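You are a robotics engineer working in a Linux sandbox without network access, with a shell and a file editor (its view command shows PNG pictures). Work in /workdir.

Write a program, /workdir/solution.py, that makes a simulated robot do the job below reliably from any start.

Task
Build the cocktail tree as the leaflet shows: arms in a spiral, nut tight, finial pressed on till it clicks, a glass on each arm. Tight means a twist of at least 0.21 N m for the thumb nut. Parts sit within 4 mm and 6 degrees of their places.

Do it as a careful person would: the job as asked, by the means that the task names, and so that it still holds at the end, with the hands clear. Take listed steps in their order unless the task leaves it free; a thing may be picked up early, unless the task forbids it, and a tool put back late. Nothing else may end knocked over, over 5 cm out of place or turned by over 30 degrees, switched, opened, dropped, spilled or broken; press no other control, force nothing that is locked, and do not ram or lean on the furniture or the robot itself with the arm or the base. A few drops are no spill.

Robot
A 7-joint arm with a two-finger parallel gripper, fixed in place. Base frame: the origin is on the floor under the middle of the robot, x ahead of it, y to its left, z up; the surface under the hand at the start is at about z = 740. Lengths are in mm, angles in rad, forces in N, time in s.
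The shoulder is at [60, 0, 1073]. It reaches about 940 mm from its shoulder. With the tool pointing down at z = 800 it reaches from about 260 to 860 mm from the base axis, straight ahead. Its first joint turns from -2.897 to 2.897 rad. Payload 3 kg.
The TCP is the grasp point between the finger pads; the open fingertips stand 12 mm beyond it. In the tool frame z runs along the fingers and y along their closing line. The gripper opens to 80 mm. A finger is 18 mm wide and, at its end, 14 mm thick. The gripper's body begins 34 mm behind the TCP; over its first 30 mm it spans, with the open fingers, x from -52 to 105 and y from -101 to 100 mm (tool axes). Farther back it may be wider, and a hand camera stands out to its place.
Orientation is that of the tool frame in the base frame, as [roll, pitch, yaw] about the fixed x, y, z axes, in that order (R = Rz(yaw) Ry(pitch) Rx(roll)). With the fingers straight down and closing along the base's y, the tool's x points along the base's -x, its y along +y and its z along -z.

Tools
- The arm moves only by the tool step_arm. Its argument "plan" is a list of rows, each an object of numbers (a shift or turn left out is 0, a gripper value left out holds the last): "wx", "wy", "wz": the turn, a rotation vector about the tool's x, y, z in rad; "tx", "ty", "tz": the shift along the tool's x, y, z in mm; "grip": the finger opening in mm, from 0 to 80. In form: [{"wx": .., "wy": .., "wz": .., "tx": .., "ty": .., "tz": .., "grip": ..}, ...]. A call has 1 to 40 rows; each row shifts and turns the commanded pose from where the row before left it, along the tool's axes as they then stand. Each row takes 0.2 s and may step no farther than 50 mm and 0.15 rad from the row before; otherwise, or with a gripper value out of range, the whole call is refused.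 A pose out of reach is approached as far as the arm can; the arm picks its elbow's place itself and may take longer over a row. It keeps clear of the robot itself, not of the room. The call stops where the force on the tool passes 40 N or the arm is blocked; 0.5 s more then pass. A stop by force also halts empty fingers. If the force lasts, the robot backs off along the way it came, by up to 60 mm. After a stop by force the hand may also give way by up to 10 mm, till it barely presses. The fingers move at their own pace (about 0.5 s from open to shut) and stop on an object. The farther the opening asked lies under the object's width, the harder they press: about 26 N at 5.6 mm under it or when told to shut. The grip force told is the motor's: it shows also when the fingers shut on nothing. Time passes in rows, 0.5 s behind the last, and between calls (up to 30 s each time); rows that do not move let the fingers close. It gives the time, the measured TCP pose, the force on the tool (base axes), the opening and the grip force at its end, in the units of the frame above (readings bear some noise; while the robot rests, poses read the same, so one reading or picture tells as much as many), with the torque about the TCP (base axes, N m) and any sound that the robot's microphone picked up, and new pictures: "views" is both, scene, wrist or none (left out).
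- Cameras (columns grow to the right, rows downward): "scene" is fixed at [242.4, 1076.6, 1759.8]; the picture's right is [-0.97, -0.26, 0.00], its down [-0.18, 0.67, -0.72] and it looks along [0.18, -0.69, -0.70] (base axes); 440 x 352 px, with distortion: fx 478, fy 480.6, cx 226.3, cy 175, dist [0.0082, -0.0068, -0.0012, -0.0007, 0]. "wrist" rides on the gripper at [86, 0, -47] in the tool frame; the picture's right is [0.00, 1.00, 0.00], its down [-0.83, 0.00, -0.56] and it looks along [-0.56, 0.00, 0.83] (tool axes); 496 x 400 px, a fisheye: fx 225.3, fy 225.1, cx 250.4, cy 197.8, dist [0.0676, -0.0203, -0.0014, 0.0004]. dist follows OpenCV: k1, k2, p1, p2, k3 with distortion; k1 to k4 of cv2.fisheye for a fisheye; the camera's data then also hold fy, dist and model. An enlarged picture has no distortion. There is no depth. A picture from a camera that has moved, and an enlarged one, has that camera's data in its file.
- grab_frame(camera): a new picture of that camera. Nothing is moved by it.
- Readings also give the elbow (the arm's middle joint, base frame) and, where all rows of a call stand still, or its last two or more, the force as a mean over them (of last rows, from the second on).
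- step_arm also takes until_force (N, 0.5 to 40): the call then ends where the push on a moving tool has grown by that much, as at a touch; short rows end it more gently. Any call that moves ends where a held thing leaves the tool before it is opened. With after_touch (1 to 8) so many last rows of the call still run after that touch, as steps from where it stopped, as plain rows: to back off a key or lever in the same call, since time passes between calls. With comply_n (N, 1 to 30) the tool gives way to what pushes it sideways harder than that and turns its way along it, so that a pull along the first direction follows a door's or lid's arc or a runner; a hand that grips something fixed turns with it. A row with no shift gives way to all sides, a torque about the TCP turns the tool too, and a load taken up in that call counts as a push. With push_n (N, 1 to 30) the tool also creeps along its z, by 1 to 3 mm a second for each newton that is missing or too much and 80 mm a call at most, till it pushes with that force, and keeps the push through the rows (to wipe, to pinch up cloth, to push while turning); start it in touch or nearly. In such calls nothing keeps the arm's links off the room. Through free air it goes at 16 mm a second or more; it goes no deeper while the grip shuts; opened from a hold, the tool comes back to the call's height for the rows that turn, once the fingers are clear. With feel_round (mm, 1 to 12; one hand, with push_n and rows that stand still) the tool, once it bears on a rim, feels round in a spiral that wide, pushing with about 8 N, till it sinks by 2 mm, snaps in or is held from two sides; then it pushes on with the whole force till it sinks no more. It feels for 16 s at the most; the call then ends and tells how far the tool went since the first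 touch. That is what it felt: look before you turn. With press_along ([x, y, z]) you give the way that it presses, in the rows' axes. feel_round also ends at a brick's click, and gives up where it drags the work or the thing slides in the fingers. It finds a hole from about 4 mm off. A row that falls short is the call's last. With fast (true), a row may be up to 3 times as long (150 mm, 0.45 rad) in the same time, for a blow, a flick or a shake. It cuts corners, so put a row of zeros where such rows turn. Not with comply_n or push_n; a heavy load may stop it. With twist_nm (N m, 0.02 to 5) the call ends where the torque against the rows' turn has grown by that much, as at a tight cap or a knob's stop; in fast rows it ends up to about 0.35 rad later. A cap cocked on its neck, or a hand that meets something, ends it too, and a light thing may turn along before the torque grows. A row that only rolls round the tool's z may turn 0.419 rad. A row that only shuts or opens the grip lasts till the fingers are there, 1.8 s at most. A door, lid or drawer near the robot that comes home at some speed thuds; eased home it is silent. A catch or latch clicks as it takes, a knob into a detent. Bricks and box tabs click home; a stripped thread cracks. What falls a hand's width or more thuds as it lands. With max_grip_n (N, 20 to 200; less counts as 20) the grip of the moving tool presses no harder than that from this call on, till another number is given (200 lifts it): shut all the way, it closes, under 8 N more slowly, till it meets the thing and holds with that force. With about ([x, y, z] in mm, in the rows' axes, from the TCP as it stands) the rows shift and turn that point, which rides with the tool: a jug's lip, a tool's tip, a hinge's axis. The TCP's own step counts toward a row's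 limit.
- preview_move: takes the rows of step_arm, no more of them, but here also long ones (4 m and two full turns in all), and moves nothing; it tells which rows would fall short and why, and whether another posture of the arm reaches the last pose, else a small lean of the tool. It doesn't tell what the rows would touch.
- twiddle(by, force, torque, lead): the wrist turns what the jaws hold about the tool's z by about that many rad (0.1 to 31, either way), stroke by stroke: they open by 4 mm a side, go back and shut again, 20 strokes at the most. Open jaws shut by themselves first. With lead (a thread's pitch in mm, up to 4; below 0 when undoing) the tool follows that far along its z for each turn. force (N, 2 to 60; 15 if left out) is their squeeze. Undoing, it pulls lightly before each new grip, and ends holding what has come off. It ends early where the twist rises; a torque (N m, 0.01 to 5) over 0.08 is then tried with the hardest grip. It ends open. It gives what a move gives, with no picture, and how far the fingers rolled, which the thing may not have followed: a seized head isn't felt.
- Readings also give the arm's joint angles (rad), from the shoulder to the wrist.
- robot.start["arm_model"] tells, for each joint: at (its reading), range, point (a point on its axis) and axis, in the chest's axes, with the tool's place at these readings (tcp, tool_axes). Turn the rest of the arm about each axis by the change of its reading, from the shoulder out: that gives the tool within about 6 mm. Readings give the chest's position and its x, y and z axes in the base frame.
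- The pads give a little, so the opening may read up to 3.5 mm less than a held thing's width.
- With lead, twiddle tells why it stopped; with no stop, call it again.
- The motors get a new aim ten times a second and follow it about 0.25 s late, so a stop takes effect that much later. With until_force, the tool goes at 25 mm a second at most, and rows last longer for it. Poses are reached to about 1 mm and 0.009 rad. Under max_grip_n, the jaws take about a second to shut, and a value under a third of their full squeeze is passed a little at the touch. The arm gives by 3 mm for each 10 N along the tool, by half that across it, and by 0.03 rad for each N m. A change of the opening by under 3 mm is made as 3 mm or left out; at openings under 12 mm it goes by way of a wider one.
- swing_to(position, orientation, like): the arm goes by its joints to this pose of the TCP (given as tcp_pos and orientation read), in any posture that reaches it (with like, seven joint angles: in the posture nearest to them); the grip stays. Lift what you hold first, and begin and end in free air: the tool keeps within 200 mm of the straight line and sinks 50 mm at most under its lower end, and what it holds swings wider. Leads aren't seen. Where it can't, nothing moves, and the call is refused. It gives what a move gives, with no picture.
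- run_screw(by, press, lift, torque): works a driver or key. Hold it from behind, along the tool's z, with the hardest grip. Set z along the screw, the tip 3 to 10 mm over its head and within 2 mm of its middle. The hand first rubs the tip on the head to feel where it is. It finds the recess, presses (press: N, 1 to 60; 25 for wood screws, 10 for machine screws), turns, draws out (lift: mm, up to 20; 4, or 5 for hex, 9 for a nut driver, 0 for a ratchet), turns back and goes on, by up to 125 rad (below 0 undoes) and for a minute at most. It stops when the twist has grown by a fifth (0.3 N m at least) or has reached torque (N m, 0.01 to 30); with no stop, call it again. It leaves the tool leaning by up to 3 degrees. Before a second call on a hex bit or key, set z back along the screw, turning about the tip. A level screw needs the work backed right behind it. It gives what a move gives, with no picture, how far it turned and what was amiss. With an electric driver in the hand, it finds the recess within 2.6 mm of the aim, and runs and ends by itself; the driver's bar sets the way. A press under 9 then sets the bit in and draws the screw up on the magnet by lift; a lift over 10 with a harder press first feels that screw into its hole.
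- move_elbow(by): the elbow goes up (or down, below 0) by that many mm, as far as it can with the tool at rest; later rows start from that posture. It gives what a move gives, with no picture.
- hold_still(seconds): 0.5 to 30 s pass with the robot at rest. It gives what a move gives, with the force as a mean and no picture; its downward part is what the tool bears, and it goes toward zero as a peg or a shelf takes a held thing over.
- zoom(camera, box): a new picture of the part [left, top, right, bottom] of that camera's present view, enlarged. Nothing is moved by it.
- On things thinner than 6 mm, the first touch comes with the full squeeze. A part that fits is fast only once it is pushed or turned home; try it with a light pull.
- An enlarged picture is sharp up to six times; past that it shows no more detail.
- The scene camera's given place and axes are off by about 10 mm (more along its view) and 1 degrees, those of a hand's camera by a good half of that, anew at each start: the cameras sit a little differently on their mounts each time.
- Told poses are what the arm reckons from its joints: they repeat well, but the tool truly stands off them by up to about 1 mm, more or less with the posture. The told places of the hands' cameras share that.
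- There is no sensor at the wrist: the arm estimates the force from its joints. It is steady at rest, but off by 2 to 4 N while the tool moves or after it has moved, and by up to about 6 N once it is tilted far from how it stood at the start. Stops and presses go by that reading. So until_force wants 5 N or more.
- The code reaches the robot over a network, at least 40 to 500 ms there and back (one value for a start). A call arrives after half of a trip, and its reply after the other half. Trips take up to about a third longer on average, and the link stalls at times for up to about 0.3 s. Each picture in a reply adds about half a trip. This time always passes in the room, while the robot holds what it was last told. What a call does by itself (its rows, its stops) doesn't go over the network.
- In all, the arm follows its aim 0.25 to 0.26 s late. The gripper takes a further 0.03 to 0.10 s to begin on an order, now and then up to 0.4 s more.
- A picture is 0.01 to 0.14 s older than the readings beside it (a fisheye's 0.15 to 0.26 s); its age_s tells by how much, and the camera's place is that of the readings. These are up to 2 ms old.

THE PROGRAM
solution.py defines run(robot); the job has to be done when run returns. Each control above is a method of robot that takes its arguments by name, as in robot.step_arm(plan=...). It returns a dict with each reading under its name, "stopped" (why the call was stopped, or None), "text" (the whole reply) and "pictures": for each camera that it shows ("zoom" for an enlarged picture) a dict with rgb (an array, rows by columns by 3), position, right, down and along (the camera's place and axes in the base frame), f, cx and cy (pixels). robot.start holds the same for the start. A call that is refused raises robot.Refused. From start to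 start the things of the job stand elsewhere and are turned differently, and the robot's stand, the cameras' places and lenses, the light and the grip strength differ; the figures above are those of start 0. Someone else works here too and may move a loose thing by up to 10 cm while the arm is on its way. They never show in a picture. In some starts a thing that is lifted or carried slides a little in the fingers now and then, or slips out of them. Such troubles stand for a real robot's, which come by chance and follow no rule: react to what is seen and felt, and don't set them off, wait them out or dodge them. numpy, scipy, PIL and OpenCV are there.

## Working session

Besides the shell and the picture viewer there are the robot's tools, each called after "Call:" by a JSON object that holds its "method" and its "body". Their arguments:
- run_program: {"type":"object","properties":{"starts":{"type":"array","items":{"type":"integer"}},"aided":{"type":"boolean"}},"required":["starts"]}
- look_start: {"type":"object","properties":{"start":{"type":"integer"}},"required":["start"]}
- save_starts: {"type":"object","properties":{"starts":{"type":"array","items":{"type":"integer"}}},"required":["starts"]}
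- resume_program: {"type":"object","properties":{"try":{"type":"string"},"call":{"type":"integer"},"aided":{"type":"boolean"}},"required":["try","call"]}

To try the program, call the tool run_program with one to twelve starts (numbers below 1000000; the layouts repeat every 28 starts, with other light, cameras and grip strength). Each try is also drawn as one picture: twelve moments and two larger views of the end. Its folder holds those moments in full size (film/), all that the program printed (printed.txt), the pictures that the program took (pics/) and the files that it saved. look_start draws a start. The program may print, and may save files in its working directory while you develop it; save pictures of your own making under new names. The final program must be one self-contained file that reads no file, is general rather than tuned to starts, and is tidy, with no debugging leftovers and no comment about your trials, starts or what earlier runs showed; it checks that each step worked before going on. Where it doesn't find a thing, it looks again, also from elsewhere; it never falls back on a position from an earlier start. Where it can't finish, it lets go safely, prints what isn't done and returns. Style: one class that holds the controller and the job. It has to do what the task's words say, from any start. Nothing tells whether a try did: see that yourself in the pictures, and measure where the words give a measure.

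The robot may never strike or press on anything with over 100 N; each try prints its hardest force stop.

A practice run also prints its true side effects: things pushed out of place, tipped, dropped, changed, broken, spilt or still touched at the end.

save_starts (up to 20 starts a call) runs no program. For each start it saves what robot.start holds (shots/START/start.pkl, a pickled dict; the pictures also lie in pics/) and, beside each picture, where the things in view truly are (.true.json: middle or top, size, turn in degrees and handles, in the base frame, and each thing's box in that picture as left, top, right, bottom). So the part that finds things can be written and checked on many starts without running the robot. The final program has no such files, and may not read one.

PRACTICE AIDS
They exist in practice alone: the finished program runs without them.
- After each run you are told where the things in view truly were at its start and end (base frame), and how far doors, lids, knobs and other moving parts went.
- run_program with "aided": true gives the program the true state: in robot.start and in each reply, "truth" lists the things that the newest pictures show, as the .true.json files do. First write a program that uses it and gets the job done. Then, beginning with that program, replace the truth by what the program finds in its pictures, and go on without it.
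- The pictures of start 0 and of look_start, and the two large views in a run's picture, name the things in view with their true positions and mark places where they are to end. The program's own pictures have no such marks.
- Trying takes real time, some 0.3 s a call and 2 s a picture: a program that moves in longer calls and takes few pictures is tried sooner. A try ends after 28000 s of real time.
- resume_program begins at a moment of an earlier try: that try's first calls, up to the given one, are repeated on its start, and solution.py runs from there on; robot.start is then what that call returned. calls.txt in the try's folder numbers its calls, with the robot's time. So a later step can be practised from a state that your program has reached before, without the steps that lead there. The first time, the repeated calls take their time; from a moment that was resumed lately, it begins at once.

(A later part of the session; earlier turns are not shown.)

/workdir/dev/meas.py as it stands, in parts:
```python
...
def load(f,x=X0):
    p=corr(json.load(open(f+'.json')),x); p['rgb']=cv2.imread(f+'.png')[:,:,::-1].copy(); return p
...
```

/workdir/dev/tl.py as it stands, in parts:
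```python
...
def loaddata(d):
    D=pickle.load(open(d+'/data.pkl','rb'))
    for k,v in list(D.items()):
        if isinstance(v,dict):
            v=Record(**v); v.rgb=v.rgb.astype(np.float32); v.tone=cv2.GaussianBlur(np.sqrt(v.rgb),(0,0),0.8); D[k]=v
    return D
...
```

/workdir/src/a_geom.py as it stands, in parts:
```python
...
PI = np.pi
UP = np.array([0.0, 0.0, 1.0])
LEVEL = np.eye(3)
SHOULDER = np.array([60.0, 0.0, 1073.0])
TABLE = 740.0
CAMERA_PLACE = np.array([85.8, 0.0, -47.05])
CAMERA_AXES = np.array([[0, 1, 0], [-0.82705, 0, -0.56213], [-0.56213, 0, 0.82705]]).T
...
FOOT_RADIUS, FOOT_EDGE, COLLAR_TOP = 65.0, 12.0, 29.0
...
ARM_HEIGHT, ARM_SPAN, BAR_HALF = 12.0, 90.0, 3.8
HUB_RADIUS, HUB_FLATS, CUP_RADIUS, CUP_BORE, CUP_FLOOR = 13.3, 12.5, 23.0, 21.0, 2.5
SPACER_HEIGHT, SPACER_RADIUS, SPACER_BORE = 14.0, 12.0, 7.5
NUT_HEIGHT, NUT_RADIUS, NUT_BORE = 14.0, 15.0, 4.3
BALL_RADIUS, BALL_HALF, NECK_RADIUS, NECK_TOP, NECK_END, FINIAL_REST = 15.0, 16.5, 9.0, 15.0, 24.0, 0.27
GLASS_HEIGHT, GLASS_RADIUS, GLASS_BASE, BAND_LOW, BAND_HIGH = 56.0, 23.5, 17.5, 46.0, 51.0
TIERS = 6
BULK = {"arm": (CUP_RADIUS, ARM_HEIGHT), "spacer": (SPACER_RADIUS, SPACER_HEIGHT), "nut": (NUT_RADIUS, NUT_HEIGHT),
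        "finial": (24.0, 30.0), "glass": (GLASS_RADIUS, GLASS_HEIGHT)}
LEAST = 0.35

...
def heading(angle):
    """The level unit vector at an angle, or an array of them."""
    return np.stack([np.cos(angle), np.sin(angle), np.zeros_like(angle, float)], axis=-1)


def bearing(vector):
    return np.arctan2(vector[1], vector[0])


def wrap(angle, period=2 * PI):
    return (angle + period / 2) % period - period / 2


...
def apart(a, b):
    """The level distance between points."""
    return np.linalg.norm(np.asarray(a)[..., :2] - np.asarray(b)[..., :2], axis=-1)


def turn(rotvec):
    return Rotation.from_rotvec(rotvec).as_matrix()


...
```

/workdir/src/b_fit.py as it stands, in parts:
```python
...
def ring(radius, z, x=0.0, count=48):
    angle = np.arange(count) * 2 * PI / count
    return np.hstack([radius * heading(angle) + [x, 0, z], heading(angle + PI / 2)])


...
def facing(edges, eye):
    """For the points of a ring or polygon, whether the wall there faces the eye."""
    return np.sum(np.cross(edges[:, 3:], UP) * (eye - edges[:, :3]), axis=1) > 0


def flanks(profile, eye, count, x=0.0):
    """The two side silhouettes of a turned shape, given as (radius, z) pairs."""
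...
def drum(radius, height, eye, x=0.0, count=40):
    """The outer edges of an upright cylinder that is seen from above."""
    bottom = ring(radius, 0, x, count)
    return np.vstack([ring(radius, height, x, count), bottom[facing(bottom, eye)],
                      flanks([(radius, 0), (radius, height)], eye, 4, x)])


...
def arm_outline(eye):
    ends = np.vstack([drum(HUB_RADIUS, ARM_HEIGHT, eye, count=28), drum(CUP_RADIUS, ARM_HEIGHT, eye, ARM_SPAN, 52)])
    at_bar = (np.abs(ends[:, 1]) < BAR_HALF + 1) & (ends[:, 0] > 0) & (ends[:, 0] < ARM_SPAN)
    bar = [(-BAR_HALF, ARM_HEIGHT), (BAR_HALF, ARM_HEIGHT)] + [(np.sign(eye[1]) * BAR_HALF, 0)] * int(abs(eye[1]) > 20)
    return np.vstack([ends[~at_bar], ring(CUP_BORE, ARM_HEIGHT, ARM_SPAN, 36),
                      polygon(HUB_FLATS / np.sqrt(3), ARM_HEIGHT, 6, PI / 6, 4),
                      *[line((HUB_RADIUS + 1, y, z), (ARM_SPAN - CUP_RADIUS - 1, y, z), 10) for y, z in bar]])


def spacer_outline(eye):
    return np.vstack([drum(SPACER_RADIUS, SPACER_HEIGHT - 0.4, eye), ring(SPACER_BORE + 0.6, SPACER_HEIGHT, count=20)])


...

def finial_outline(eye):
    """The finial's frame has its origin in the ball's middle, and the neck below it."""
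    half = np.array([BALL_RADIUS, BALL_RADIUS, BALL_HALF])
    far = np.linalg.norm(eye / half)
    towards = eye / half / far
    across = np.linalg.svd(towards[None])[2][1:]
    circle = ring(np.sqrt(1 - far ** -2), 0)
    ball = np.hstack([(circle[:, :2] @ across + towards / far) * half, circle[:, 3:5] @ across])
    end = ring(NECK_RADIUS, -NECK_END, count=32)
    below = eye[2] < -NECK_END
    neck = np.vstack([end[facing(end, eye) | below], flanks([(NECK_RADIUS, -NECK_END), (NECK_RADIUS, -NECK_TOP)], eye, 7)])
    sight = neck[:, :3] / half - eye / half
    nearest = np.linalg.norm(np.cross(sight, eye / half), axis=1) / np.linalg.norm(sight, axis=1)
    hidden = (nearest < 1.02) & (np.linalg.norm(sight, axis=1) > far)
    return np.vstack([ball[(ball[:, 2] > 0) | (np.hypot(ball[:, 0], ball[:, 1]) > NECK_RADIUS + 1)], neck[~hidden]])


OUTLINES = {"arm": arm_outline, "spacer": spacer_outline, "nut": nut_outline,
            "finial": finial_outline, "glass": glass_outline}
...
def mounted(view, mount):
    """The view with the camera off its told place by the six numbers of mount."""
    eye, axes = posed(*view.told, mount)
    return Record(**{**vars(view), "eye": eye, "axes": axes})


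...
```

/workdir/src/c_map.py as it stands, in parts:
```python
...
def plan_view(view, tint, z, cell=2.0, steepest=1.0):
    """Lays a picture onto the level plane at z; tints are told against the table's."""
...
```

View /workdir/v/m.png

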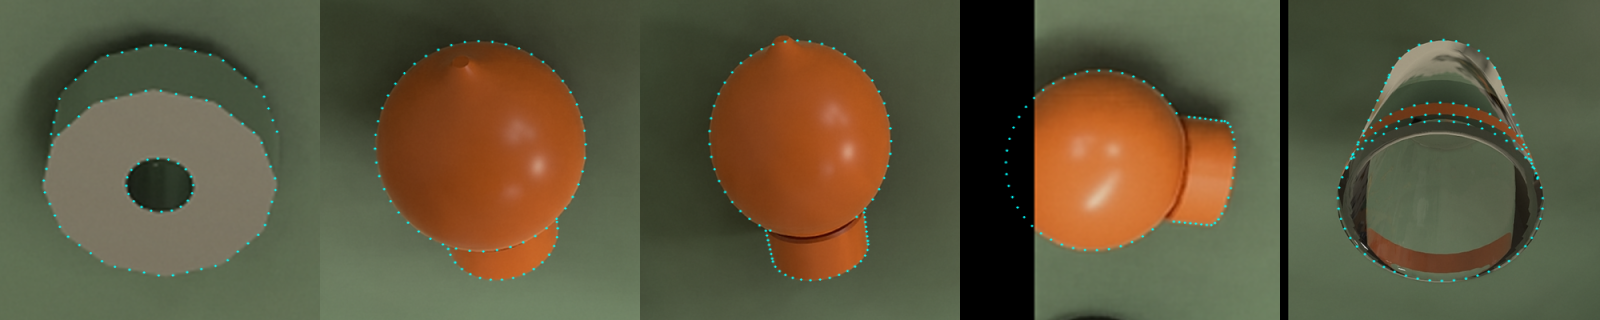

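```bash
cd /workdir && python3 - <<'EOF'
s=open('src/a_geom.py').read()
s=s.replace("HUB_RADIUS, HUB_FLATS, CUP_RADIUS, CUP_BORE, CUP_FLOOR = 13.3, 12.5, 23.0, 21.0, 2.5","HUB_RADIUS, HUB_FLATS, CUP_RADIUS, CUP_BORE, CUP_FLOOR = 13.2, 12.5, 22.95, 20.9, 2.5")
s=s.replace("= 14.0, 12.0, 7.5","= 14.0, 11.9, 7.5").replace("= 14.0, 15.0, 4.3","= 10.0, 15.2, 4.3")
s=s.replace("BALL_RADIUS, BALL_HALF, NECK_RADIUS, NECK_TOP, NECK_END, FINIAL_REST = 15.0, 16.5, 9.0, 15.0, 24.0, 0.27","BALL_RADIUS, NECK_RADIUS, NECK_TOP, NECK_END, FINIAL_REST = 15.9, 9.5, 14.5, 22.3, 0.3")
s=s.replace("17.5, 46.0, 51.0","17.5, 45.7, 51.9").replace('"finial": (24.0, 30.0)','"finial": (24.0, 32.0)')
open('src/a_geom.py','w').write(s)
s=open('src/b_fit.py').read()
i=s.index('    half = np.array([BALL_RADIUS'); j=s.index('OUTLINES =')
s=s[:i]+'''    ball = ball_outline(eye)
    end = ring(NECK_RADIUS, -NECK_END, count=32)
    neck = np.vstack([end[facing(end, eye) | (eye[2] < -NECK_END)],
                      flanks([(NECK_RADIUS, -NECK_END), (NECK_RADIUS, -NECK_TOP)], eye, 7)])
    sight = neck[:, :3] - eye
    length = np.linalg.norm(sight, axis=1)
    hidden = (np.linalg.norm(np.cross(sight, eye), axis=1) < (BALL_RADIUS + 0.3) * length) & (length > np.linalg.norm(eye))
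    return np.vstack([ball[ball[:, 2] > 2 - NECK_TOP], neck[~hidden]])


'''+s[j:]
s=s.replace('def finial_outline(eye):','''def ball_outline(eye):
    near = BALL_RADIUS / np.linalg.norm(eye)
    across = np.linalg.svd(eye[None])[2][1:]
    circle = ring(BALL_RADIUS * np.sqrt(1 - near ** 2), 0)
    return np.hstack([circle[:, :2] @ across + eye * near ** 2, circle[:, 3:5] @ across])


def finial_outline(eye):''')
s=s.replace('''    """The outer edges of an upright cylinder that is seen from above."""
    bottom = ring(radius, 0, x, count)
    return np.vstack([ring(radius, height, x, count), bottom''','''    """The outer edges, a little rounded, of an upright cylinder that is seen from above."""
    bottom = ring(radius, 0.25, x, count)
    return np.vstack([ring(radius, height - 0.25, x, count), bottom''')
s=s.replace("drum(SPACER_RADIUS, SPACER_HEIGHT - 0.4, eye), ring(SPACER_BORE + 0.6, SPACER_HEIGHT, count=20)","drum(SPACER_RADIUS, SPACER_HEIGHT, eye), ring(SPACER_BORE, SPACER_HEIGHT - 0.3, count=20)")
s=s.replace("ring(CUP_BORE, ARM_HEIGHT, ARM_SPAN, 36)","ring(CUP_BORE, ARM_HEIGHT - 0.25, ARM_SPAN, 36)")
open('src/b_fit.py','w').write(s)
EOF
cat >> src/c_map.py <<'EOF'


def chart_room(views, tint, foot):
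    """The table's frame and edges, the walls beside it and the leaflet on it.

    The frame has its origin at the foot, its x away from the robot and its y to the left.
    """
    plans = [plan_view(view, tint, TABLE, 4.0, 1.08) for view in views]
    swing = 0
    for plan in plans:
        plan.green = ndimage.binary_opening(plan.green, iterations=4)
        slope = np.gradient(ndimage.gaussian_filter(plan.green.astype(float), 2.0))
        slope = (slope[0] + 1j * slope[1])[ndimage.binary_erosion(plan.seen, iterations=8)]
        swing += np.sum(slope ** 4 / (np.abs(slope) ** 2 + 1e-9))
    ahead = bearing(foot - SHOULDER)
    axes = turn((ahead + wrap(np.angle(swing) / 4 - ahead, PI / 2)) * UP)
    places, green, warmth = (np.concatenate(layers) for layers in zip(*[
        ((p.points[p.seen] - foot) @ axes, p.green[p.seen], (p.red - p.blue)[p.seen]) for p in plans]))
    low, high = np.percentile(places[green, :2], [0.1, 99.9], axis=0)

    walls = []
    for axis, side in ((0, 1), (1, 1), (1, -1)):
        edge = high[axis] if side > 0 else -low[axis]
        along = places[:, 1 - axis]
        beyond = (np.abs(side * places[:, axis] - edge - 90) < 50) & (along > low[1 - axis]) & (along < high[1 - axis])
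        if beyond.sum() < 200 or np.median(warmth[beyond]) < WOOD_WARMTH:
            walls.append((side * LEVEL[axis], edge))
        print(axis, side, beyond.sum(), np.percentile(warmth[beyond], [25, 50, 75]) if beyond.any() else '')

    cell = 6.0
    cells = np.round((places[green, :2] - low) / cell).astype(int)
    covered = np.ones(np.round((high - low) / cell).astype(int) + 1, bool)
    covered[tuple(cells[((cells >= 0) & (cells < covered.shape)).all(1)].T)] = False
    covered[:int((FOOT_RADIUS + 30 - low[0]) / cell)] = False
    labels, _ = ndimage.label(ndimage.binary_opening(covered, np.ones((12, 25))))
    behind = labels[:, int((-150 - low[1]) / cell):int((150 - low[1]) / cell)]
    leaflet = None
    if behind.any():
        spread = np.argwhere(labels == np.bincount(behind[behind > 0]).argmax()) * cell + low
        front = spread[spread[:, 0] < spread[:, 0].min() + 60]
        leaflet = (front[:, 0].min() - cell, front[:, 1].min() - cell, front[:, 1].max() + cell)
    return Record(origin=foot, axes=axes, low=low, high=high, walls=walls, leaflet=leaflet)
EOF
echo "WOOD_WARMTH = 0.4" >> /tmp/x; sed -i 's/^LEAST = 0.35/LEAST = 0.35\nWOOD_WARMTH = 0.4/' src/a_geom.py
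cat > t.py <<'EOF'
exec(open('dev/tl.py').read())
import time
C=pickle.load(open('dev/cal.pkl','rb')); ims=[]
for s in C:
    D=loaddata(f'runs/010_start{s}'); m,f=C[s]; t=time.time()
    R=chart_room([mounted(D[k],m) for k in('sur0','sur1','sur2','sur3','wide0','wide4')],D['tint'],f)
    print('==',s,np.degrees(bearing(R.axes[:,0])).round(1),np.degrees(bearing(f-SHOULDER)).round(),R.low,R.high,np.array(R.leaflet),len(R.walls),(SHOULDER-f)@R.axes,round(time.time()-t,1))
EOF
python3 t.py
```

```text
0 1 7452 [0.08 0.15 0.21]
1 1 3035 [0.31 0.35 0.38]
1 -1 2276 [0.12 0.12 0.13]
== 0 -16.3 -3.0 [-243.96 -591.98] [463.78 599.13] [ 206.04 -201.98  218.02] 3 [-436.22 -101.53  333.  ] 0.5
0 1 6437 [0.09 0.11 0.22]
1 1 3364 [0.35 0.38 0.4 ]
1 -1 2643 [0.12 0.12 0.13]
== 1 31.3 43.0 [-245.4  -595.53] [466.97 596.59] [ 204.6  -223.53  202.47] 3 [-491.06 -101.17  333.  ] 0.4
0 1 5156 [0.08 0.09 0.19]
1 1 3349 [0.34 0.37 0.39]
1 -1 5185 [0.11 0.11 0.12]
== 2 -14.7 10.0 [-240.74 -597.33] [456.01 598.22] [ 191.26 -243.33  200.67] 3 [-446.44 -201.96  333.  ] 0.4
0 1 6689 [0.08 0.09 0.19]
1 1 2395 [0.35 0.37 0.39]
1 -1 3201 [0.11 0.13 0.14]
== 3 -57.6 -30.0 [-253.21 -603.12] [440.28 593.41] [ 196.79 -249.12  188.88] 3 [-491.68 -259.37  333.  ] 0.4
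0 1 5431 [0.08 0.09 0.2 ]
1 1 2781 [0.35 0.38 0.39]
1 -1 3821 [0.11 0.11 0.12]
== 9 -15.6 6.0 [-241.66 -595.95] [459.96 601.09] [ 208.34 -205.95  238.05] 3 [-419.67 -165.5   333.  ] 0.4
0 1 5304 [0.09 0.09 0.2 ]
1 1 3438 [0.36 0.38 0.4 ]
1 -1 2747 [0.11 0.11 0.12]
== 17 31.5 39.0 [-246.13 -598.82] [470.55 600.24] [ 209.87 -232.82  187.18] 3 [-534.16  -73.72  333.  ] 0.4
```

```bash
cd /workdir && python3 - <<'EOF'
s=open('src/c_map.py').read()
i=s.index('    swing = 0\n'); j=s.index('    places, green, warmth =')
s=s[:i]+'''    for plan in plans:
        labels, _ = ndimage.label(ndimage.binary_opening(plan.green, iterations=3))
        plan.green = labels == np.bincount(labels[labels > 0], minlength=2)[1:].argmax() + 1
    top = np.vstack([plan.points[plan.green][:, :2] for plan in plans]).astype(np.float32)
    ahead = bearing(foot - SHOULDER)
    axes = turn((ahead + wrap(np.radians(cv2.minAreaRect(top)[2]) - ahead, PI / 2)) * UP)
'''+s[j:]
s=s.replace("        print(axis, side, beyond.sum(), np.percentile(warmth[beyond], [25, 50, 75]) if beyond.any() else '')\n","")
open('src/c_map.py','w').write(s)
EOF
sed -i 's/^WOOD_WARMTH = 0.4/WOOD_WARMTH = 0.29/' src/a_geom.py; python3 t.py
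cat > src/d_room.py <<'EOF'


# --------------------------------------------------------------- clearance
# A body is a cloud of balls in the tool frame, as rows of x, y, z and radius.

def block(low, high, pitch=14.0):
    ticks = [np.linspace(a, b, int(np.ceil(abs(b - a) / pitch)) + 1) for a, b in zip(low, high)]
    points = np.stack(np.meshgrid(*ticks), axis=-1).reshape(-1, 3)
    on_edge = np.sum((points == low) | (points == high), axis=1) >= 2
    points = points[on_edge | (points[:, 2] == high[2])]
    return np.column_stack([points, np.zeros(len(points))])


HAND = np.vstack([block((-22, -101, -70), (22, 101, -34)), block((-32, -101, -105), (32, 101, -75), 30),
                  block((-52, -17, -85), (-28, 17, -48)), block((65, -18, -65), (105, 18, -34)),
                  [[35, 0, -55, 10], [50, 0, -52, 10], [0, 0, -130, 46], [0, 0, -165, 46], [-44, -44, -133, 30]]])


def fingers(opening):
    half = opening / 2
    return np.array([[x, side * (half + out), z, 0] for x in (-9, 0, 9) for side in (-1, 1)
                     for out, z in ((0, 12), (14, 12), (16, -4), (27, -20))])


def forearm(position, axes):
    """Balls round the wrist and the forearm with the elbow up, and the wrist's distance from the shoulder."""
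    flange = position - WRIST_BACK * axes[:, 2]
    elbow = SHOULDER + 200 * UP
    for _ in range(2):
        inward = np.cross(axes[:, 2], np.cross(elbow - flange, axes[:, 2]))
        wrist = flange + WRIST_ASIDE * inward / np.linalg.norm(inward)
        span = np.linalg.norm(wrist - SHOULDER)
        rise = np.arcsin((wrist[2] - SHOULDER[2]) / span)
        rise += np.arccos(np.clip((span ** 2 + UPPER_ARM ** 2 - FOREARM ** 2) / (2 * span * UPPER_ARM), -1, 1))
        outward = bearing(wrist - SHOULDER)
        elbow = SHOULDER + UPPER_ARM * (np.cos(rise) * heading(outward) + np.sin(rise) * UP)
    along = (elbow - wrist) / np.linalg.norm(elbow - wrist)
    balls = [[*(wrist + way * along + aside * heading(outward + PI / 2)), 55.0]
             for way in (0, 70, 140) for aside in (-70, 0, 70)]
    return np.array(balls + [[*flange, 50.0]]), span


def room_gaps(room, balls):
    """How far each ball is from the walls and the leaflet."""
    local = (balls[:, :3] - room.origin) @ room.axes
    gaps = np.full(len(balls), 1000.0)
    for normal, edge in room.walls:
        gaps = np.minimum(gaps, edge - local @ normal)
    if room.leaflet is not None:
        front, right, left = room.leaflet
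        gaps = np.minimum(gaps, np.max([(front - local[:, 0]) * np.cos(LEAFLET_LEAN) + local[:, 2] * np.sin(LEAFLET_LEAN),
                                        right - local[:, 1], local[:, 1] - left, local[:, 2] - LEAFLET_TOP], axis=0))
    return gaps - balls[:, 3]


def column_gaps(columns, balls):
    """How far each ball is from the nearest of the columns."""
    aside = apart(balls[:, None], columns) - columns[:, 2]
    above = balls[:, None, 2] - columns[:, 3]
    gaps = np.where((aside > 0) & (above > 0), np.hypot(aside, above), np.maximum(aside, above))
    return gaps.min(1) - balls[:, 3]
EOF
python3 - <<'EOF'
s=open('/workdir/src/a_geom.py').read()
s=s.replace("TABLE = 740.0\n","""UPPER_ARM, FOREARM, WRIST_BACK, WRIST_ASIDE = 326.6, 392.8, 210.0, 88.0
TABLE = 740.0
LEAFLET_TOP, LEAFLET_LEAN = 275.0, 0.42
""")
open('/workdir/src/a_geom.py','w').write(s)
EOF
python3 - <<'EOF'
import pickle
p=pickle.load(open('/workdir/shots/0/start.pkl','rb'))
import json
for j in p['arm_model']['joints'] if 'joints' in p['arm_model'] else []: print(j)
print({k:v for k,v in p['arm_model'].items() if k!='joints'}); print(list(p))
EOF
```

```text
== 0 -14.9 -3.0 [-240.17 -592.34] [456.64 595.19] [ 203.83 -208.34  211.66] 2 [-438.55  -90.92  333.  ] 0.5
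== 1 29.9 43.0 [-239.74 -595.03] [458.21 599.64] [ 204.26 -211.03  208.97] 2 [-488.43 -113.18  333.  ] 0.4
== 2 -14.9 10.0 [-240.01 -596.95] [456.74 598.56] [ 191.99 -242.95  195.05] 2 [-445.62 -203.76  333.  ] 0.4
== 3 -60.0 -30.0 [-239.53 -598.12] [453.05 595.28] [ 198.47 -238.12  205.88] 2 [-480.46 -279.61  333.  ] 0.4
== 9 -15.4 6.0 [-240.91 -596.42] [459.68 600.75] [ 209.09 -206.42  237.58] 2 [-420.27 -163.98  333.  ] 0.4
== 17 29.7 39.0 [-240.55 -597.82] [459.92 600.86] [ 203.45 -225.82  200.18] 2 [-531.61  -90.28  333.  ] 0.4
{'at': [0.11362, -0.15464, -0.24155, 2.29371, -0.04346, 1.00095, -0.10018], 'range': [[-2.86234, 2.86234], [-1.72788, 1.72788], [-2.86234, 2.86234], [0.10472, 3.03687], [-2.86234, 2.86234], [-0.57596, 3.12414], [-3.64774, 2.07694]], 'point': [[60.0, 0.0, 0.0], [60.0, 0.0, 0.0], [11.6, -5.5, 312.2], [92.5, -16.2, 324.6], [457.7, -57.0, 186.0], [457.7, -57.0, 186.0], [545.0, -65.8, 78.8]], 'axis': [[0.0, 0.0, 1.0], [-0.1133, 0.9936, 0.0], [-0.1531, -0.0175, 0.9881], [0.1248, 0.9915, 0.0369], [0.8364, -0.0851, -0.5414], [0.1015, 0.9948, 0.0003], [-0.0023, 0.0005, -1.0]], 'slides': [False, False, False, False, False, False, False], 'tcp': [544.8, -65.8, -21.2], 'tool_axes': [[-1.0, 0.0014, 0.0023], [0.0014, 1.0, 0.0005], [-0.0023, 0.0005, -1.0]]}
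['stopped', 'text', 'time_s', 'tcp_pos', 'orientation', 'ft_force', 'moment', 'finger_gap', 'grip_force', 'joint angles', 'elbow', 'chest position', 'chest axes', 'pictures', 'arm_model']
```

```bash
cd /workdir; ls -la src dev; cat src/a_geom.py
```

```text
dev:
total 40
drwxr-xr-x 2 agent agent 4096 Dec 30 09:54 .
drwxr-xr-x 9 agent agent 4096 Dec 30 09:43 ..
-rw-r--r-- 1 agent agent 3021 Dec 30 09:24 base.py
-rw-r--r-- 1 agent agent  938 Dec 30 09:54 cal.pkl
-rw-r--r-- 1 agent agent 1118 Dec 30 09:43 collect.py
-rw-r--r-- 1 agent agent 3339 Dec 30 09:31 exp.py
-rw-r--r-- 1 agent agent 1340 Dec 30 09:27 meas.py
-rw-r--r-- 1 agent agent  755 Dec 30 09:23 mt.py
-rw-r--r-- 1 agent agent 5077 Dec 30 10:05 tl.py

src:
total 56
drwxr-xr-x 2 agent agent  4096 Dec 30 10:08 .
drwxr-xr-x 9 agent agent  4096 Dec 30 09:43 ..
-rw-r--r-- 1 agent agent  5275 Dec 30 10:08 a_geom.py
-rw-r--r-- 1 agent agent 13158 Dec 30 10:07 b_fit.py
-rw-r--r-- 1 agent agent  8656 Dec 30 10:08 c_map.py
-rw-r--r-- 1 agent agent  3043 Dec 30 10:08 d_room.py
-rw-r--r-- 1 agent agent  5254 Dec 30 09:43 e_ctl.py
"""Builds the cocktail tree with the hand camera as the only eye.

Lengths are in mm and angles in rad, in the base frame. A hand pose is a TCP
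position, a yaw (the way the hand camera faces) and a tilt (above 0 the
fingers lean that way, below 0 they lean towards the camera).
"""
from types import SimpleNamespace as Record

import cv2
import numpy as np
from scipy import ndimage
from scipy.optimize import least_squares
from scipy.spatial.transform import Rotation

PI = np.pi
UP = np.array([0.0, 0.0, 1.0])
LEVEL = np.eye(3)
SHOULDER = np.array([60.0, 0.0, 1073.0])
UPPER_ARM, FOREARM, WRIST_BACK, WRIST_ASIDE = 326.6, 392.8, 210.0, 88.0
TABLE = 740.0
LEAFLET_TOP, LEAFLET_LEAN = 275.0, 0.42
CAMERA_PLACE = np.array([85.8, 0.0, -47.05])
CAMERA_AXES = np.array([[0, 1, 0], [-0.82705, 0, -0.56213], [-0.56213, 0, 0.82705]]).T

# The kit. Heights on the tree are given above the table.
FOOT_RADIUS, FOOT_EDGE, COLLAR_TOP = 65.0, 12.0, 29.0
POLE_FLATS, HEX_TOP, STUD_FOOT, STUD_TOP, STUD_RADIUS = 12.0, 166.5, 171.0, 200.0, 4.0
ARM_HEIGHT, ARM_SPAN, BAR_HALF = 12.0, 90.0, 3.8
HUB_RADIUS, HUB_FLATS, CUP_RADIUS, CUP_BORE, CUP_FLOOR = 13.2, 12.5, 22.95, 20.9, 2.5
SPACER_HEIGHT, SPACER_RADIUS, SPACER_BORE = 14.0, 11.9, 7.5
NUT_HEIGHT, NUT_RADIUS, NUT_BORE = 10.0, 15.2, 4.3
BALL_RADIUS, NECK_RADIUS, NECK_TOP, NECK_END, FINIAL_REST = 15.9, 9.5, 14.5, 22.3, 0.3
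GLASS_HEIGHT, GLASS_RADIUS, GLASS_BASE, BAND_LOW, BAND_HIGH = 56.0, 23.5, 17.5, 45.7, 51.9
TIERS = 6
BULK = {"arm": (CUP_RADIUS, ARM_HEIGHT), "spacer": (SPACER_RADIUS, SPACER_HEIGHT), "nut": (NUT_RADIUS, NUT_HEIGHT),
        "finial": (24.0, 32.0), "glass": (GLASS_RADIUS, GLASS_HEIGHT)}
LEAST = 0.35
WOOD_WARMTH = 0.29


# ---------------------------------------------------------------- geometry

def heading(angle):
    """The level unit vector at an angle, or an array of them."""
    return np.stack([np.cos(angle), np.sin(angle), np.zeros_like(angle, float)], axis=-1)


def bearing(vector):
    return np.arctan2(vector[1], vector[0])


def wrap(angle, period=2 * PI):
    return (angle + period / 2) % period - period / 2


def at_height(point, z):
    return np.array([point[0], point[1], z], float)


def apart(a, b):
    """The level distance between points."""
    return np.linalg.norm(np.asarray(a)[..., :2] - np.asarray(b)[..., :2], axis=-1)


def turn(rotvec):
    return Rotation.from_rotvec(rotvec).as_matrix()


def hand_axes(yaw, tilt):
    return turn(yaw * UP) @ turn([0, -tilt, 0]) @ np.diag([-1.0, 1.0, -1.0])


def read_axes(reply):
    return Rotation.from_euler("xyz", reply["orientation"]).as_matrix()


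# ------------------------------------------------------------------ camera

def picture_axes(picture):
    return Rotation.from_matrix(np.column_stack([picture[k] for k in ("right", "down", "along")])).as_matrix()


def fisheye_radius(angle, k):
    square = angle * angle
    return angle * (1 + square * (k[0] + square * (k[1] + square * (k[2] + square * k[3]))))


def project(view, points):
    """The pixels at which base-frame points show."""
    local = (points - view.eye) @ view.axes
    if view.dist is None:
        scale = 1 / np.maximum(local[..., 2], 1e-3)
    else:
        off = np.maximum(np.hypot(local[..., 0], local[..., 1]), 1e-9)
        scale = fisheye_radius(np.minimum(np.arctan2(off, local[..., 2]), 1.5), view.dist) / off
    return local[..., :2] * scale[..., None] * view.focus + view.centre


def sample(image, pixels):
    """Image values at an array of pixels; NaN outside of the picture."""
    flat = pixels.reshape(-1, 2).astype(np.float32)
    count = len(flat)
    flat = np.concatenate([flat, np.zeros((-count % 1024, 2), np.float32)]).reshape(-1, 1024, 2)
    values = cv2.remap(image, flat, None, cv2.INTER_LINEAR, borderMode=cv2.BORDER_CONSTANT, borderValue=[np.nan] * 4)
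    return values.reshape(-1, *image.shape[2:])[:count].reshape(pixels.shape[:-1] + image.shape[2:])


def behind_hand(view, points, slack=3.0):
    """Which points the fingers or the hand's body hide from the camera."""
    eye = (view.eye - view.tcp) @ view.tool
    ray = (points - view.eye) @ view.tool
    ray = np.where(np.abs(ray) < 1e-6, 1e-6, ray)
    half = view.gap / 2
    boxes = [([-22, -101, -100], [22, 101, -34])]
    for side in (-1, 1):
        for inner, outer, back, tip in ((0, 14, -8, 12), (10, 27, -34, -8)):
            across = sorted((side * (half + inner), side * (half + outer)))
            boxes.append(([-9, across[0], back], [9, across[1], tip]))
    hidden = np.zeros(points.shape[:-1], bool)
    for low, high in boxes:
        a, b = (np.array(low) - slack - eye) / ray, (np.array(high) + slack - eye) / ray
        enter, leave = np.minimum(a, b).max(-1), np.maximum(a, b).min(-1)
        hidden |= (enter < leave) & (enter > 0) & (enter < 1)
    return hidden


def tints(rgb):
    """Redness and blueness against green, and brightness, all logarithmic."""
    level = np.log(rgb + 6.0)
    return np.stack([level[..., 0] - level[..., 1], level[..., 2] - level[..., 1], level[..., 1]], axis=-1)


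def table_tint(rgb):
    tint = tints(cv2.blur(rgb.astype(np.float32), (5, 5))).reshape(-1, 3)
    greenness = -np.maximum(tint[:, 0], tint[:, 1])
    return np.median(tint[greenness > 0.6 * np.percentile(greenness, 97)], axis=0)
```

```bash
cd /workdir; cat src/b_fit.py
```

```text
# ---------------------------------------------------------------- outlines
# An outline gives the edges of a part that an eye sees, as rows of a point and
# the edge's direction there. All is in the part's frame: z up from its foot.

def ring(radius, z, x=0.0, count=48):
    angle = np.arange(count) * 2 * PI / count
    return np.hstack([radius * heading(angle) + [x, 0, z], heading(angle + PI / 2)])


def line(a, b, count):
    a, b = np.array(a, float), np.array(b, float)
    points = a + (b - a) * ((np.arange(count) + 0.5) / count)[:, None]
    return np.hstack([points, np.tile((b - a) / np.linalg.norm(b - a), (count, 1))])


def polygon(radius, z, sides, first, count):
    corners = radius * heading(first + np.arange(sides + 1) * 2 * PI / sides) + z * UP
    return np.vstack([line(a, b, count) for a, b in zip(corners, corners[1:])])


def facing(edges, eye):
    """For the points of a ring or polygon, whether the wall there faces the eye."""
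    return np.sum(np.cross(edges[:, 3:], UP) * (eye - edges[:, :3]), axis=1) > 0


def flanks(profile, eye, count, x=0.0):
    """The two side silhouettes of a turned shape, given as (radius, z) pairs."""
    eye = eye - [x, 0, 0]
    edges = [np.zeros((0, 6))]
    for (r0, z0), (r1, z1) in zip(profile, profile[1:]):
        cosine = (r0 + (r1 - r0) / (z1 - z0) * (eye[2] - z0)) / max(np.hypot(eye[0], eye[1]), 1e-6)
        if abs(cosine) < 0.95:
            for side in (-1, 1):
                out = heading(bearing(eye) + side * np.arccos(cosine))
                edges.append(line(r0 * out + [x, 0, z0], r1 * out + [x, 0, z1], count))
    return np.vstack(edges)


def drum(radius, height, eye, x=0.0, count=40):
    """The outer edges, a little rounded, of an upright cylinder that is seen from above."""
    bottom = ring(radius, 0.25, x, count)
    return np.vstack([ring(radius, height - 0.25, x, count), bottom[facing(bottom, eye)],
                      flanks([(radius, 0), (radius, height)], eye, 4, x)])


def foot_outline(eye):
    rim = ring(FOOT_RADIUS, FOOT_EDGE, count=90)
    return rim[~facing(rim, eye)]


def stud_outline(eye, bare=22.0):
    shoulder = ring(STUD_RADIUS, STUD_TOP - 2.5, count=24)
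    steep = eye[2] - STUD_TOP > 2.5 * np.hypot(eye[0], eye[1])
    return np.vstack([ring(STUD_RADIUS - 1, STUD_TOP, count=20), shoulder[~facing(shoulder, eye) & steep],
                      flanks([(STUD_RADIUS, STUD_TOP - bare), (STUD_RADIUS, STUD_TOP - 2.5)], eye, 12)])


def hexagon_outline(eye):
    edges = polygon(POLE_FLATS / np.sqrt(3), HEX_TOP, 6, PI / 6, 8)
    stud = np.linspace(STUD_FOOT, STUD_TOP - 2.5, 15)[:, None, None] * UP
    sight = eye - edges[:, :3]
    crossing = edges[:, :3] + sight * ((stud[..., 2] - HEX_TOP) / sight[:, 2])[..., None]
    return edges[(apart(crossing, stud) > STUD_RADIUS + 0.15).all(0)]


def arm_outline(eye):
    ends = np.vstack([drum(HUB_RADIUS, ARM_HEIGHT, eye, count=28), drum(CUP_RADIUS, ARM_HEIGHT, eye, ARM_SPAN, 52)])
    at_bar = (np.abs(ends[:, 1]) < BAR_HALF + 1) & (ends[:, 0] > 0) & (ends[:, 0] < ARM_SPAN)
    bar = [(-BAR_HALF, ARM_HEIGHT), (BAR_HALF, ARM_HEIGHT)] + [(np.sign(eye[1]) * BAR_HALF, 0)] * int(abs(eye[1]) > 20)
    return np.vstack([ends[~at_bar], ring(CUP_BORE, ARM_HEIGHT - 0.25, ARM_SPAN, 36),
                      polygon(HUB_FLATS / np.sqrt(3), ARM_HEIGHT, 6, PI / 6, 4),
                      *[line((HUB_RADIUS + 1, y, z), (ARM_SPAN - CUP_RADIUS - 1, y, z), 10) for y, z in bar]])


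def spacer_outline(eye):
    return np.vstack([drum(SPACER_RADIUS, SPACER_HEIGHT, eye), ring(SPACER_BORE, SPACER_HEIGHT - 0.3, count=20)])


def nut_outline(eye):
    top, bottom = (polygon(NUT_RADIUS, z, 12, 0.0, 4) for z in (NUT_HEIGHT, 0))
    return np.vstack([top, bottom[facing(bottom, eye)], ring(NUT_BORE, NUT_HEIGHT, count=20)])


def glass_outline(eye):
    profile = [(GLASS_BASE, 0), (GLASS_RADIUS, GLASS_HEIGHT)]
    base = ring(*profile[0], count=30)
    band = [ring(GLASS_BASE + (GLASS_RADIUS - GLASS_BASE) * z / GLASS_HEIGHT, z) for z in (BAND_LOW, BAND_HIGH)]
    return np.vstack([ring(GLASS_RADIUS, GLASS_HEIGHT - 0.5), *[edge[facing(edge, eye)] for edge in (base, *band)],
                      flanks(profile, eye, 10)])


def ball_outline(eye):
    near = BALL_RADIUS / np.linalg.norm(eye)
    across = np.linalg.svd(eye[None])[2][1:]
    circle = ring(BALL_RADIUS * np.sqrt(1 - near ** 2), 0)
    return np.hstack([circle[:, :2] @ across + eye * near ** 2, circle[:, 3:5] @ across])


def finial_outline(eye):
    """The finial's frame has its origin in the ball's middle, and the neck below it."""
    ball = ball_outline(eye)
    end = ring(NECK_RADIUS, -NECK_END, count=32)
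    neck = np.vstack([end[facing(end, eye) | (eye[2] < -NECK_END)],
                      flanks([(NECK_RADIUS, -NECK_END), (NECK_RADIUS, -NECK_TOP)], eye, 7)])
    sight = neck[:, :3] - eye
    length = np.linalg.norm(sight, axis=1)
    hidden = (np.linalg.norm(np.cross(sight, eye), axis=1) < (BALL_RADIUS + 0.3) * length) & (length > np.linalg.norm(eye))
    return np.vstack([ball[ball[:, 2] > 2 - NECK_TOP], neck[~hidden]])


OUTLINES = {"arm": arm_outline, "spacer": spacer_outline, "nut": nut_outline,
            "finial": finial_outline, "glass": glass_outline}


# ------------------------------------------------------------ edge fitting

def posed(origin, axes, change):
    """A pose shifted along and turned about its own axes by six numbers, or by rows of six."""
    change = np.asarray(change, float)
    return origin + change[..., :3] @ axes.T, axes @ turn(change[..., 3:])


def mounted(view, mount):
    """The view with the camera off its told place by the six numbers of mount."""
    eye, axes = posed(*view.told, mount)
    return Record(**{**vars(view), "eye": eye, "axes": axes})


def seen_edges(view, outline, origin, axes):
    edges = outline((view.eye - origin) @ axes)
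    return edges[~behind_hand(view, origin + edges[:, :3] @ axes.T, 0.0)]


def edge_pixels(view, edges, origin, axes):
    """Pixels and normals in the picture of edges at a pose, or at a stack of poses."""
    axes = np.swapaxes(axes, -1, -2)
    points = origin[..., None, :] + edges[:, :3] @ axes
    pixels = project(view, points)
    along = project(view, points + 0.1 * edges[:, 3:] @ axes) - pixels
    along /= np.linalg.norm(along, axis=-1, keepdims=True) + 1e-9
    return pixels, along[..., ::-1] * [1, -1]


def pixels_per_mm(view, point):
    return np.linalg.norm(np.diff(project(view, np.array([point, point + view.axes[:, 0]])), axis=0))


def edge_scores(view, edges, origins, axes, blur):
    """How well the edges lie on contrast at each of many poses, from 0 to 1."""
    sigma = max(1.0, blur * pixels_per_mm(view, origins[0] + axes[0] @ edges[:, :3].mean(0)))
    tone = cv2.GaussianBlur(view.tone, (0, 0), sigma)
    pixels, normals = edge_pixels(view, edges, origins, axes)
    steps = [sample(cv2.Sobel(tone, cv2.CV_32F, *order) * (sigma / 3), pixels) for order in ((1, 0), (0, 1))]
    across = np.linalg.norm(steps[0] * normals[..., :1] + steps[1] * normals[..., 1:], axis=-1)
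    along = np.linalg.norm(steps[0] * normals[..., 1:] - steps[1] * normals[..., :1], axis=-1)
    return np.nan_to_num((across - along).clip(0) / (across + 0.8)).mean(-1)


def nearest_contrast(view, pixels, normals, reach):
    """Along each normal, the offset in pixels and the strength of the likeliest edge."""
    steps = np.arange(-np.ceil(reach) - 2, np.ceil(reach) + 3)
    tone = sample(view.tone, pixels[:, None] + steps[:, None] * normals[:, None])
    slope = np.nan_to_num(np.linalg.norm(tone[:, 2:] - tone[:, :-2], axis=-1))
    left, middle, right = slope[:, :-2], slope[:, 1:-1], slope[:, 2:]
    merit = np.sqrt(middle) * ((middle >= left) & (middle > right)) * np.exp(-0.5 * (steps[2:-2] / reach) ** 2)
    rows, best = np.arange(len(pixels)), merit.argmax(1)
    left, middle, right = left[rows, best], middle[rows, best], right[rows, best]
    shift = 0.5 * (right - left) / np.maximum(2 * middle - left - right, 1e-6)
    return steps[2:-2][best] + shift.clip(-0.5, 0.5), middle * (merit[rows, best] > 0)


def fit_edges(scene, start, spread, reaches):
    """Fits numbers so that outlines lie on edges in pictures.

    scene(numbers) lists (view, outline, origin, axes). The numbers are expected within
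    spread of 0, and edges are sought within each of the reaches in turn. Gives the
    numbers and, for each item of the scene, the share of its outline that was found.
    """
    numbers, spread = np.array(start, float), np.array(spread, float)
    for reach in reaches:
        items = scene(numbers)
        nudged = [scene(numbers + 1e-3 * row) for row in np.diag(spread)]
        slopes, misses, weights, scales = [], [], [], []
        for i, (view, outline, origin, axes) in enumerate(items):
            edges = seen_edges(view, outline, origin, axes)
            if len(edges) < 4:
                return numbers, np.zeros(len(items))
            scale = pixels_per_mm(view, origin + axes @ edges[:, :3].mean(0))
            pixels, normals = edge_pixels(view, edges, origin, axes)
            offset, strength = nearest_contrast(view, pixels, normals, max(reach * scale, 2.0))
            moved = [project(n[i][0], n[i][2] + edges[:, :3] @ n[i][3].T) - pixels for n in nudged]
            slopes.append(np.column_stack([np.sum(m * normals, axis=1) for m in moved]) * 1e3 / scale)
            misses.append(offset / scale)
            weights.append(strength ** 2 / (strength ** 2 + 0.09))
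            scales.append(np.full(len(edges), max(reach / 3, 0.6 / scale)))
        bounds = np.cumsum([len(m) for m in misses])[:-1]
        slopes, misses, weights, scales = map(np.concatenate, (slopes, misses, weights, scales))
        step = np.zeros(len(numbers))
        for width in (3, 2, 1, 1):
            weight = weights / (1 + ((misses - slopes @ step) / (width * scales)) ** 2) / (3 * scales) ** 2
            normal = slopes.T @ (slopes * weight[:, None]) + np.eye(len(numbers))
            step = np.linalg.solve(normal, slopes.T @ (weight * misses) - numbers / spread)
        numbers = numbers + step * spread
    found = weights * (np.abs(misses - slopes @ step) < 2 * scales)
    return numbers, np.array([part.mean() for part in np.split(found, bounds)])


def locate(views, outline, origin, axes, ranges, step=1.0, lever=25.0):
    """Finds a part near a pose: a grid search, then a fit.

    ranges tells how far the part may be shifted along and turned about its own axes; those
    below a step are only fitted. Gives its origin, its axes and the share of edges found.
    """
    ranges = np.array(ranges, float)
    counts = np.floor(ranges / np.repeat([step, step / lever], 3)).astype(int)
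    grid = np.stack(np.meshgrid(*[np.linspace(-r, r, 2 * n + 1) if n else [0.0]
                                  for r, n in zip(ranges, counts)], indexing="ij"), axis=-1).reshape(-1, 6)
    scores = np.zeros(len(grid))
    for view in views:
        edges = seen_edges(view, outline, origin, axes)
        if len(edges) < 4:
            return Record(origin=origin, axes=axes, share=0.0)
        scores += edge_scores(view, edges, *posed(origin, axes, grid), 0.5 * step)
    fits = []
    for _ in range(3):
        start = grid[scores.argmax()]
        change, shares = fit_edges(lambda c: [(v, outline, *posed(origin, axes, c)) for v in views], start,
                                   np.maximum(ranges, 1e-5), [1.2 * step, 0.8 * step, 0.6, 0.45, 0.45])
        fits.append((shares.mean(), change))
        scores[np.abs((grid - start) * np.repeat([1, lever], 3)).max(1) < 1.6 * step] = -1
        if scores.max() <= 0:
            break
    share, change = max(fits, key=lambda fit: fit[0])
    origin, axes = posed(origin, axes, change)
    return Record(origin=origin, axes=axes, share=share)




def fit_mount(views, foot):
    """The camera's offset on its mount and the foot's place, from pictures of the bare foot.

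    Also gives how many of the pictures agree with both.
    """
    sightings = []
    for view in views:
        rim = locate([view], foot_outline, foot, LEVEL, [28, 28, 16, 0, 0, 0], 4.0)
        if rim.share > 0.5:
            stud = locate([view], stud_outline, rim.origin, LEVEL, [5, 5, 3, 0, 0, 0])
            points = np.array([rim.origin + FOOT_EDGE * UP, stud.origin + STUD_TOP * UP])
            sightings.append((view, (points - view.eye) @ view.axes))

    def misses(numbers):
        place, rows = at_height(numbers[6:], TABLE), []
        for view, (rim, stud) in sightings:
            eye, axes = posed(*view.told, numbers[:6])
            to_stud = np.cross(axes @ stud, place + STUD_TOP * UP - eye) / np.linalg.norm(stud)
            rows.append(np.r_[eye + axes @ rim - place - FOOT_EDGE * UP, 1.5 * to_stud] / 0.7)
        return np.reshape(rows, (-1, 6))

    spread = np.repeat([10.0, 0.01], 3)
    numbers = least_squares(lambda n: np.r_[misses(n).ravel(), n[:6] / spread], np.r_[np.zeros(6), foot[:2]],
                            loss="soft_l1", x_scale=np.r_[spread, 10, 10]).x
    return numbers[:6], at_height(numbers[6:], TABLE), int(np.sum(np.abs(misses(numbers)).max(1, initial=0) < 3))
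```

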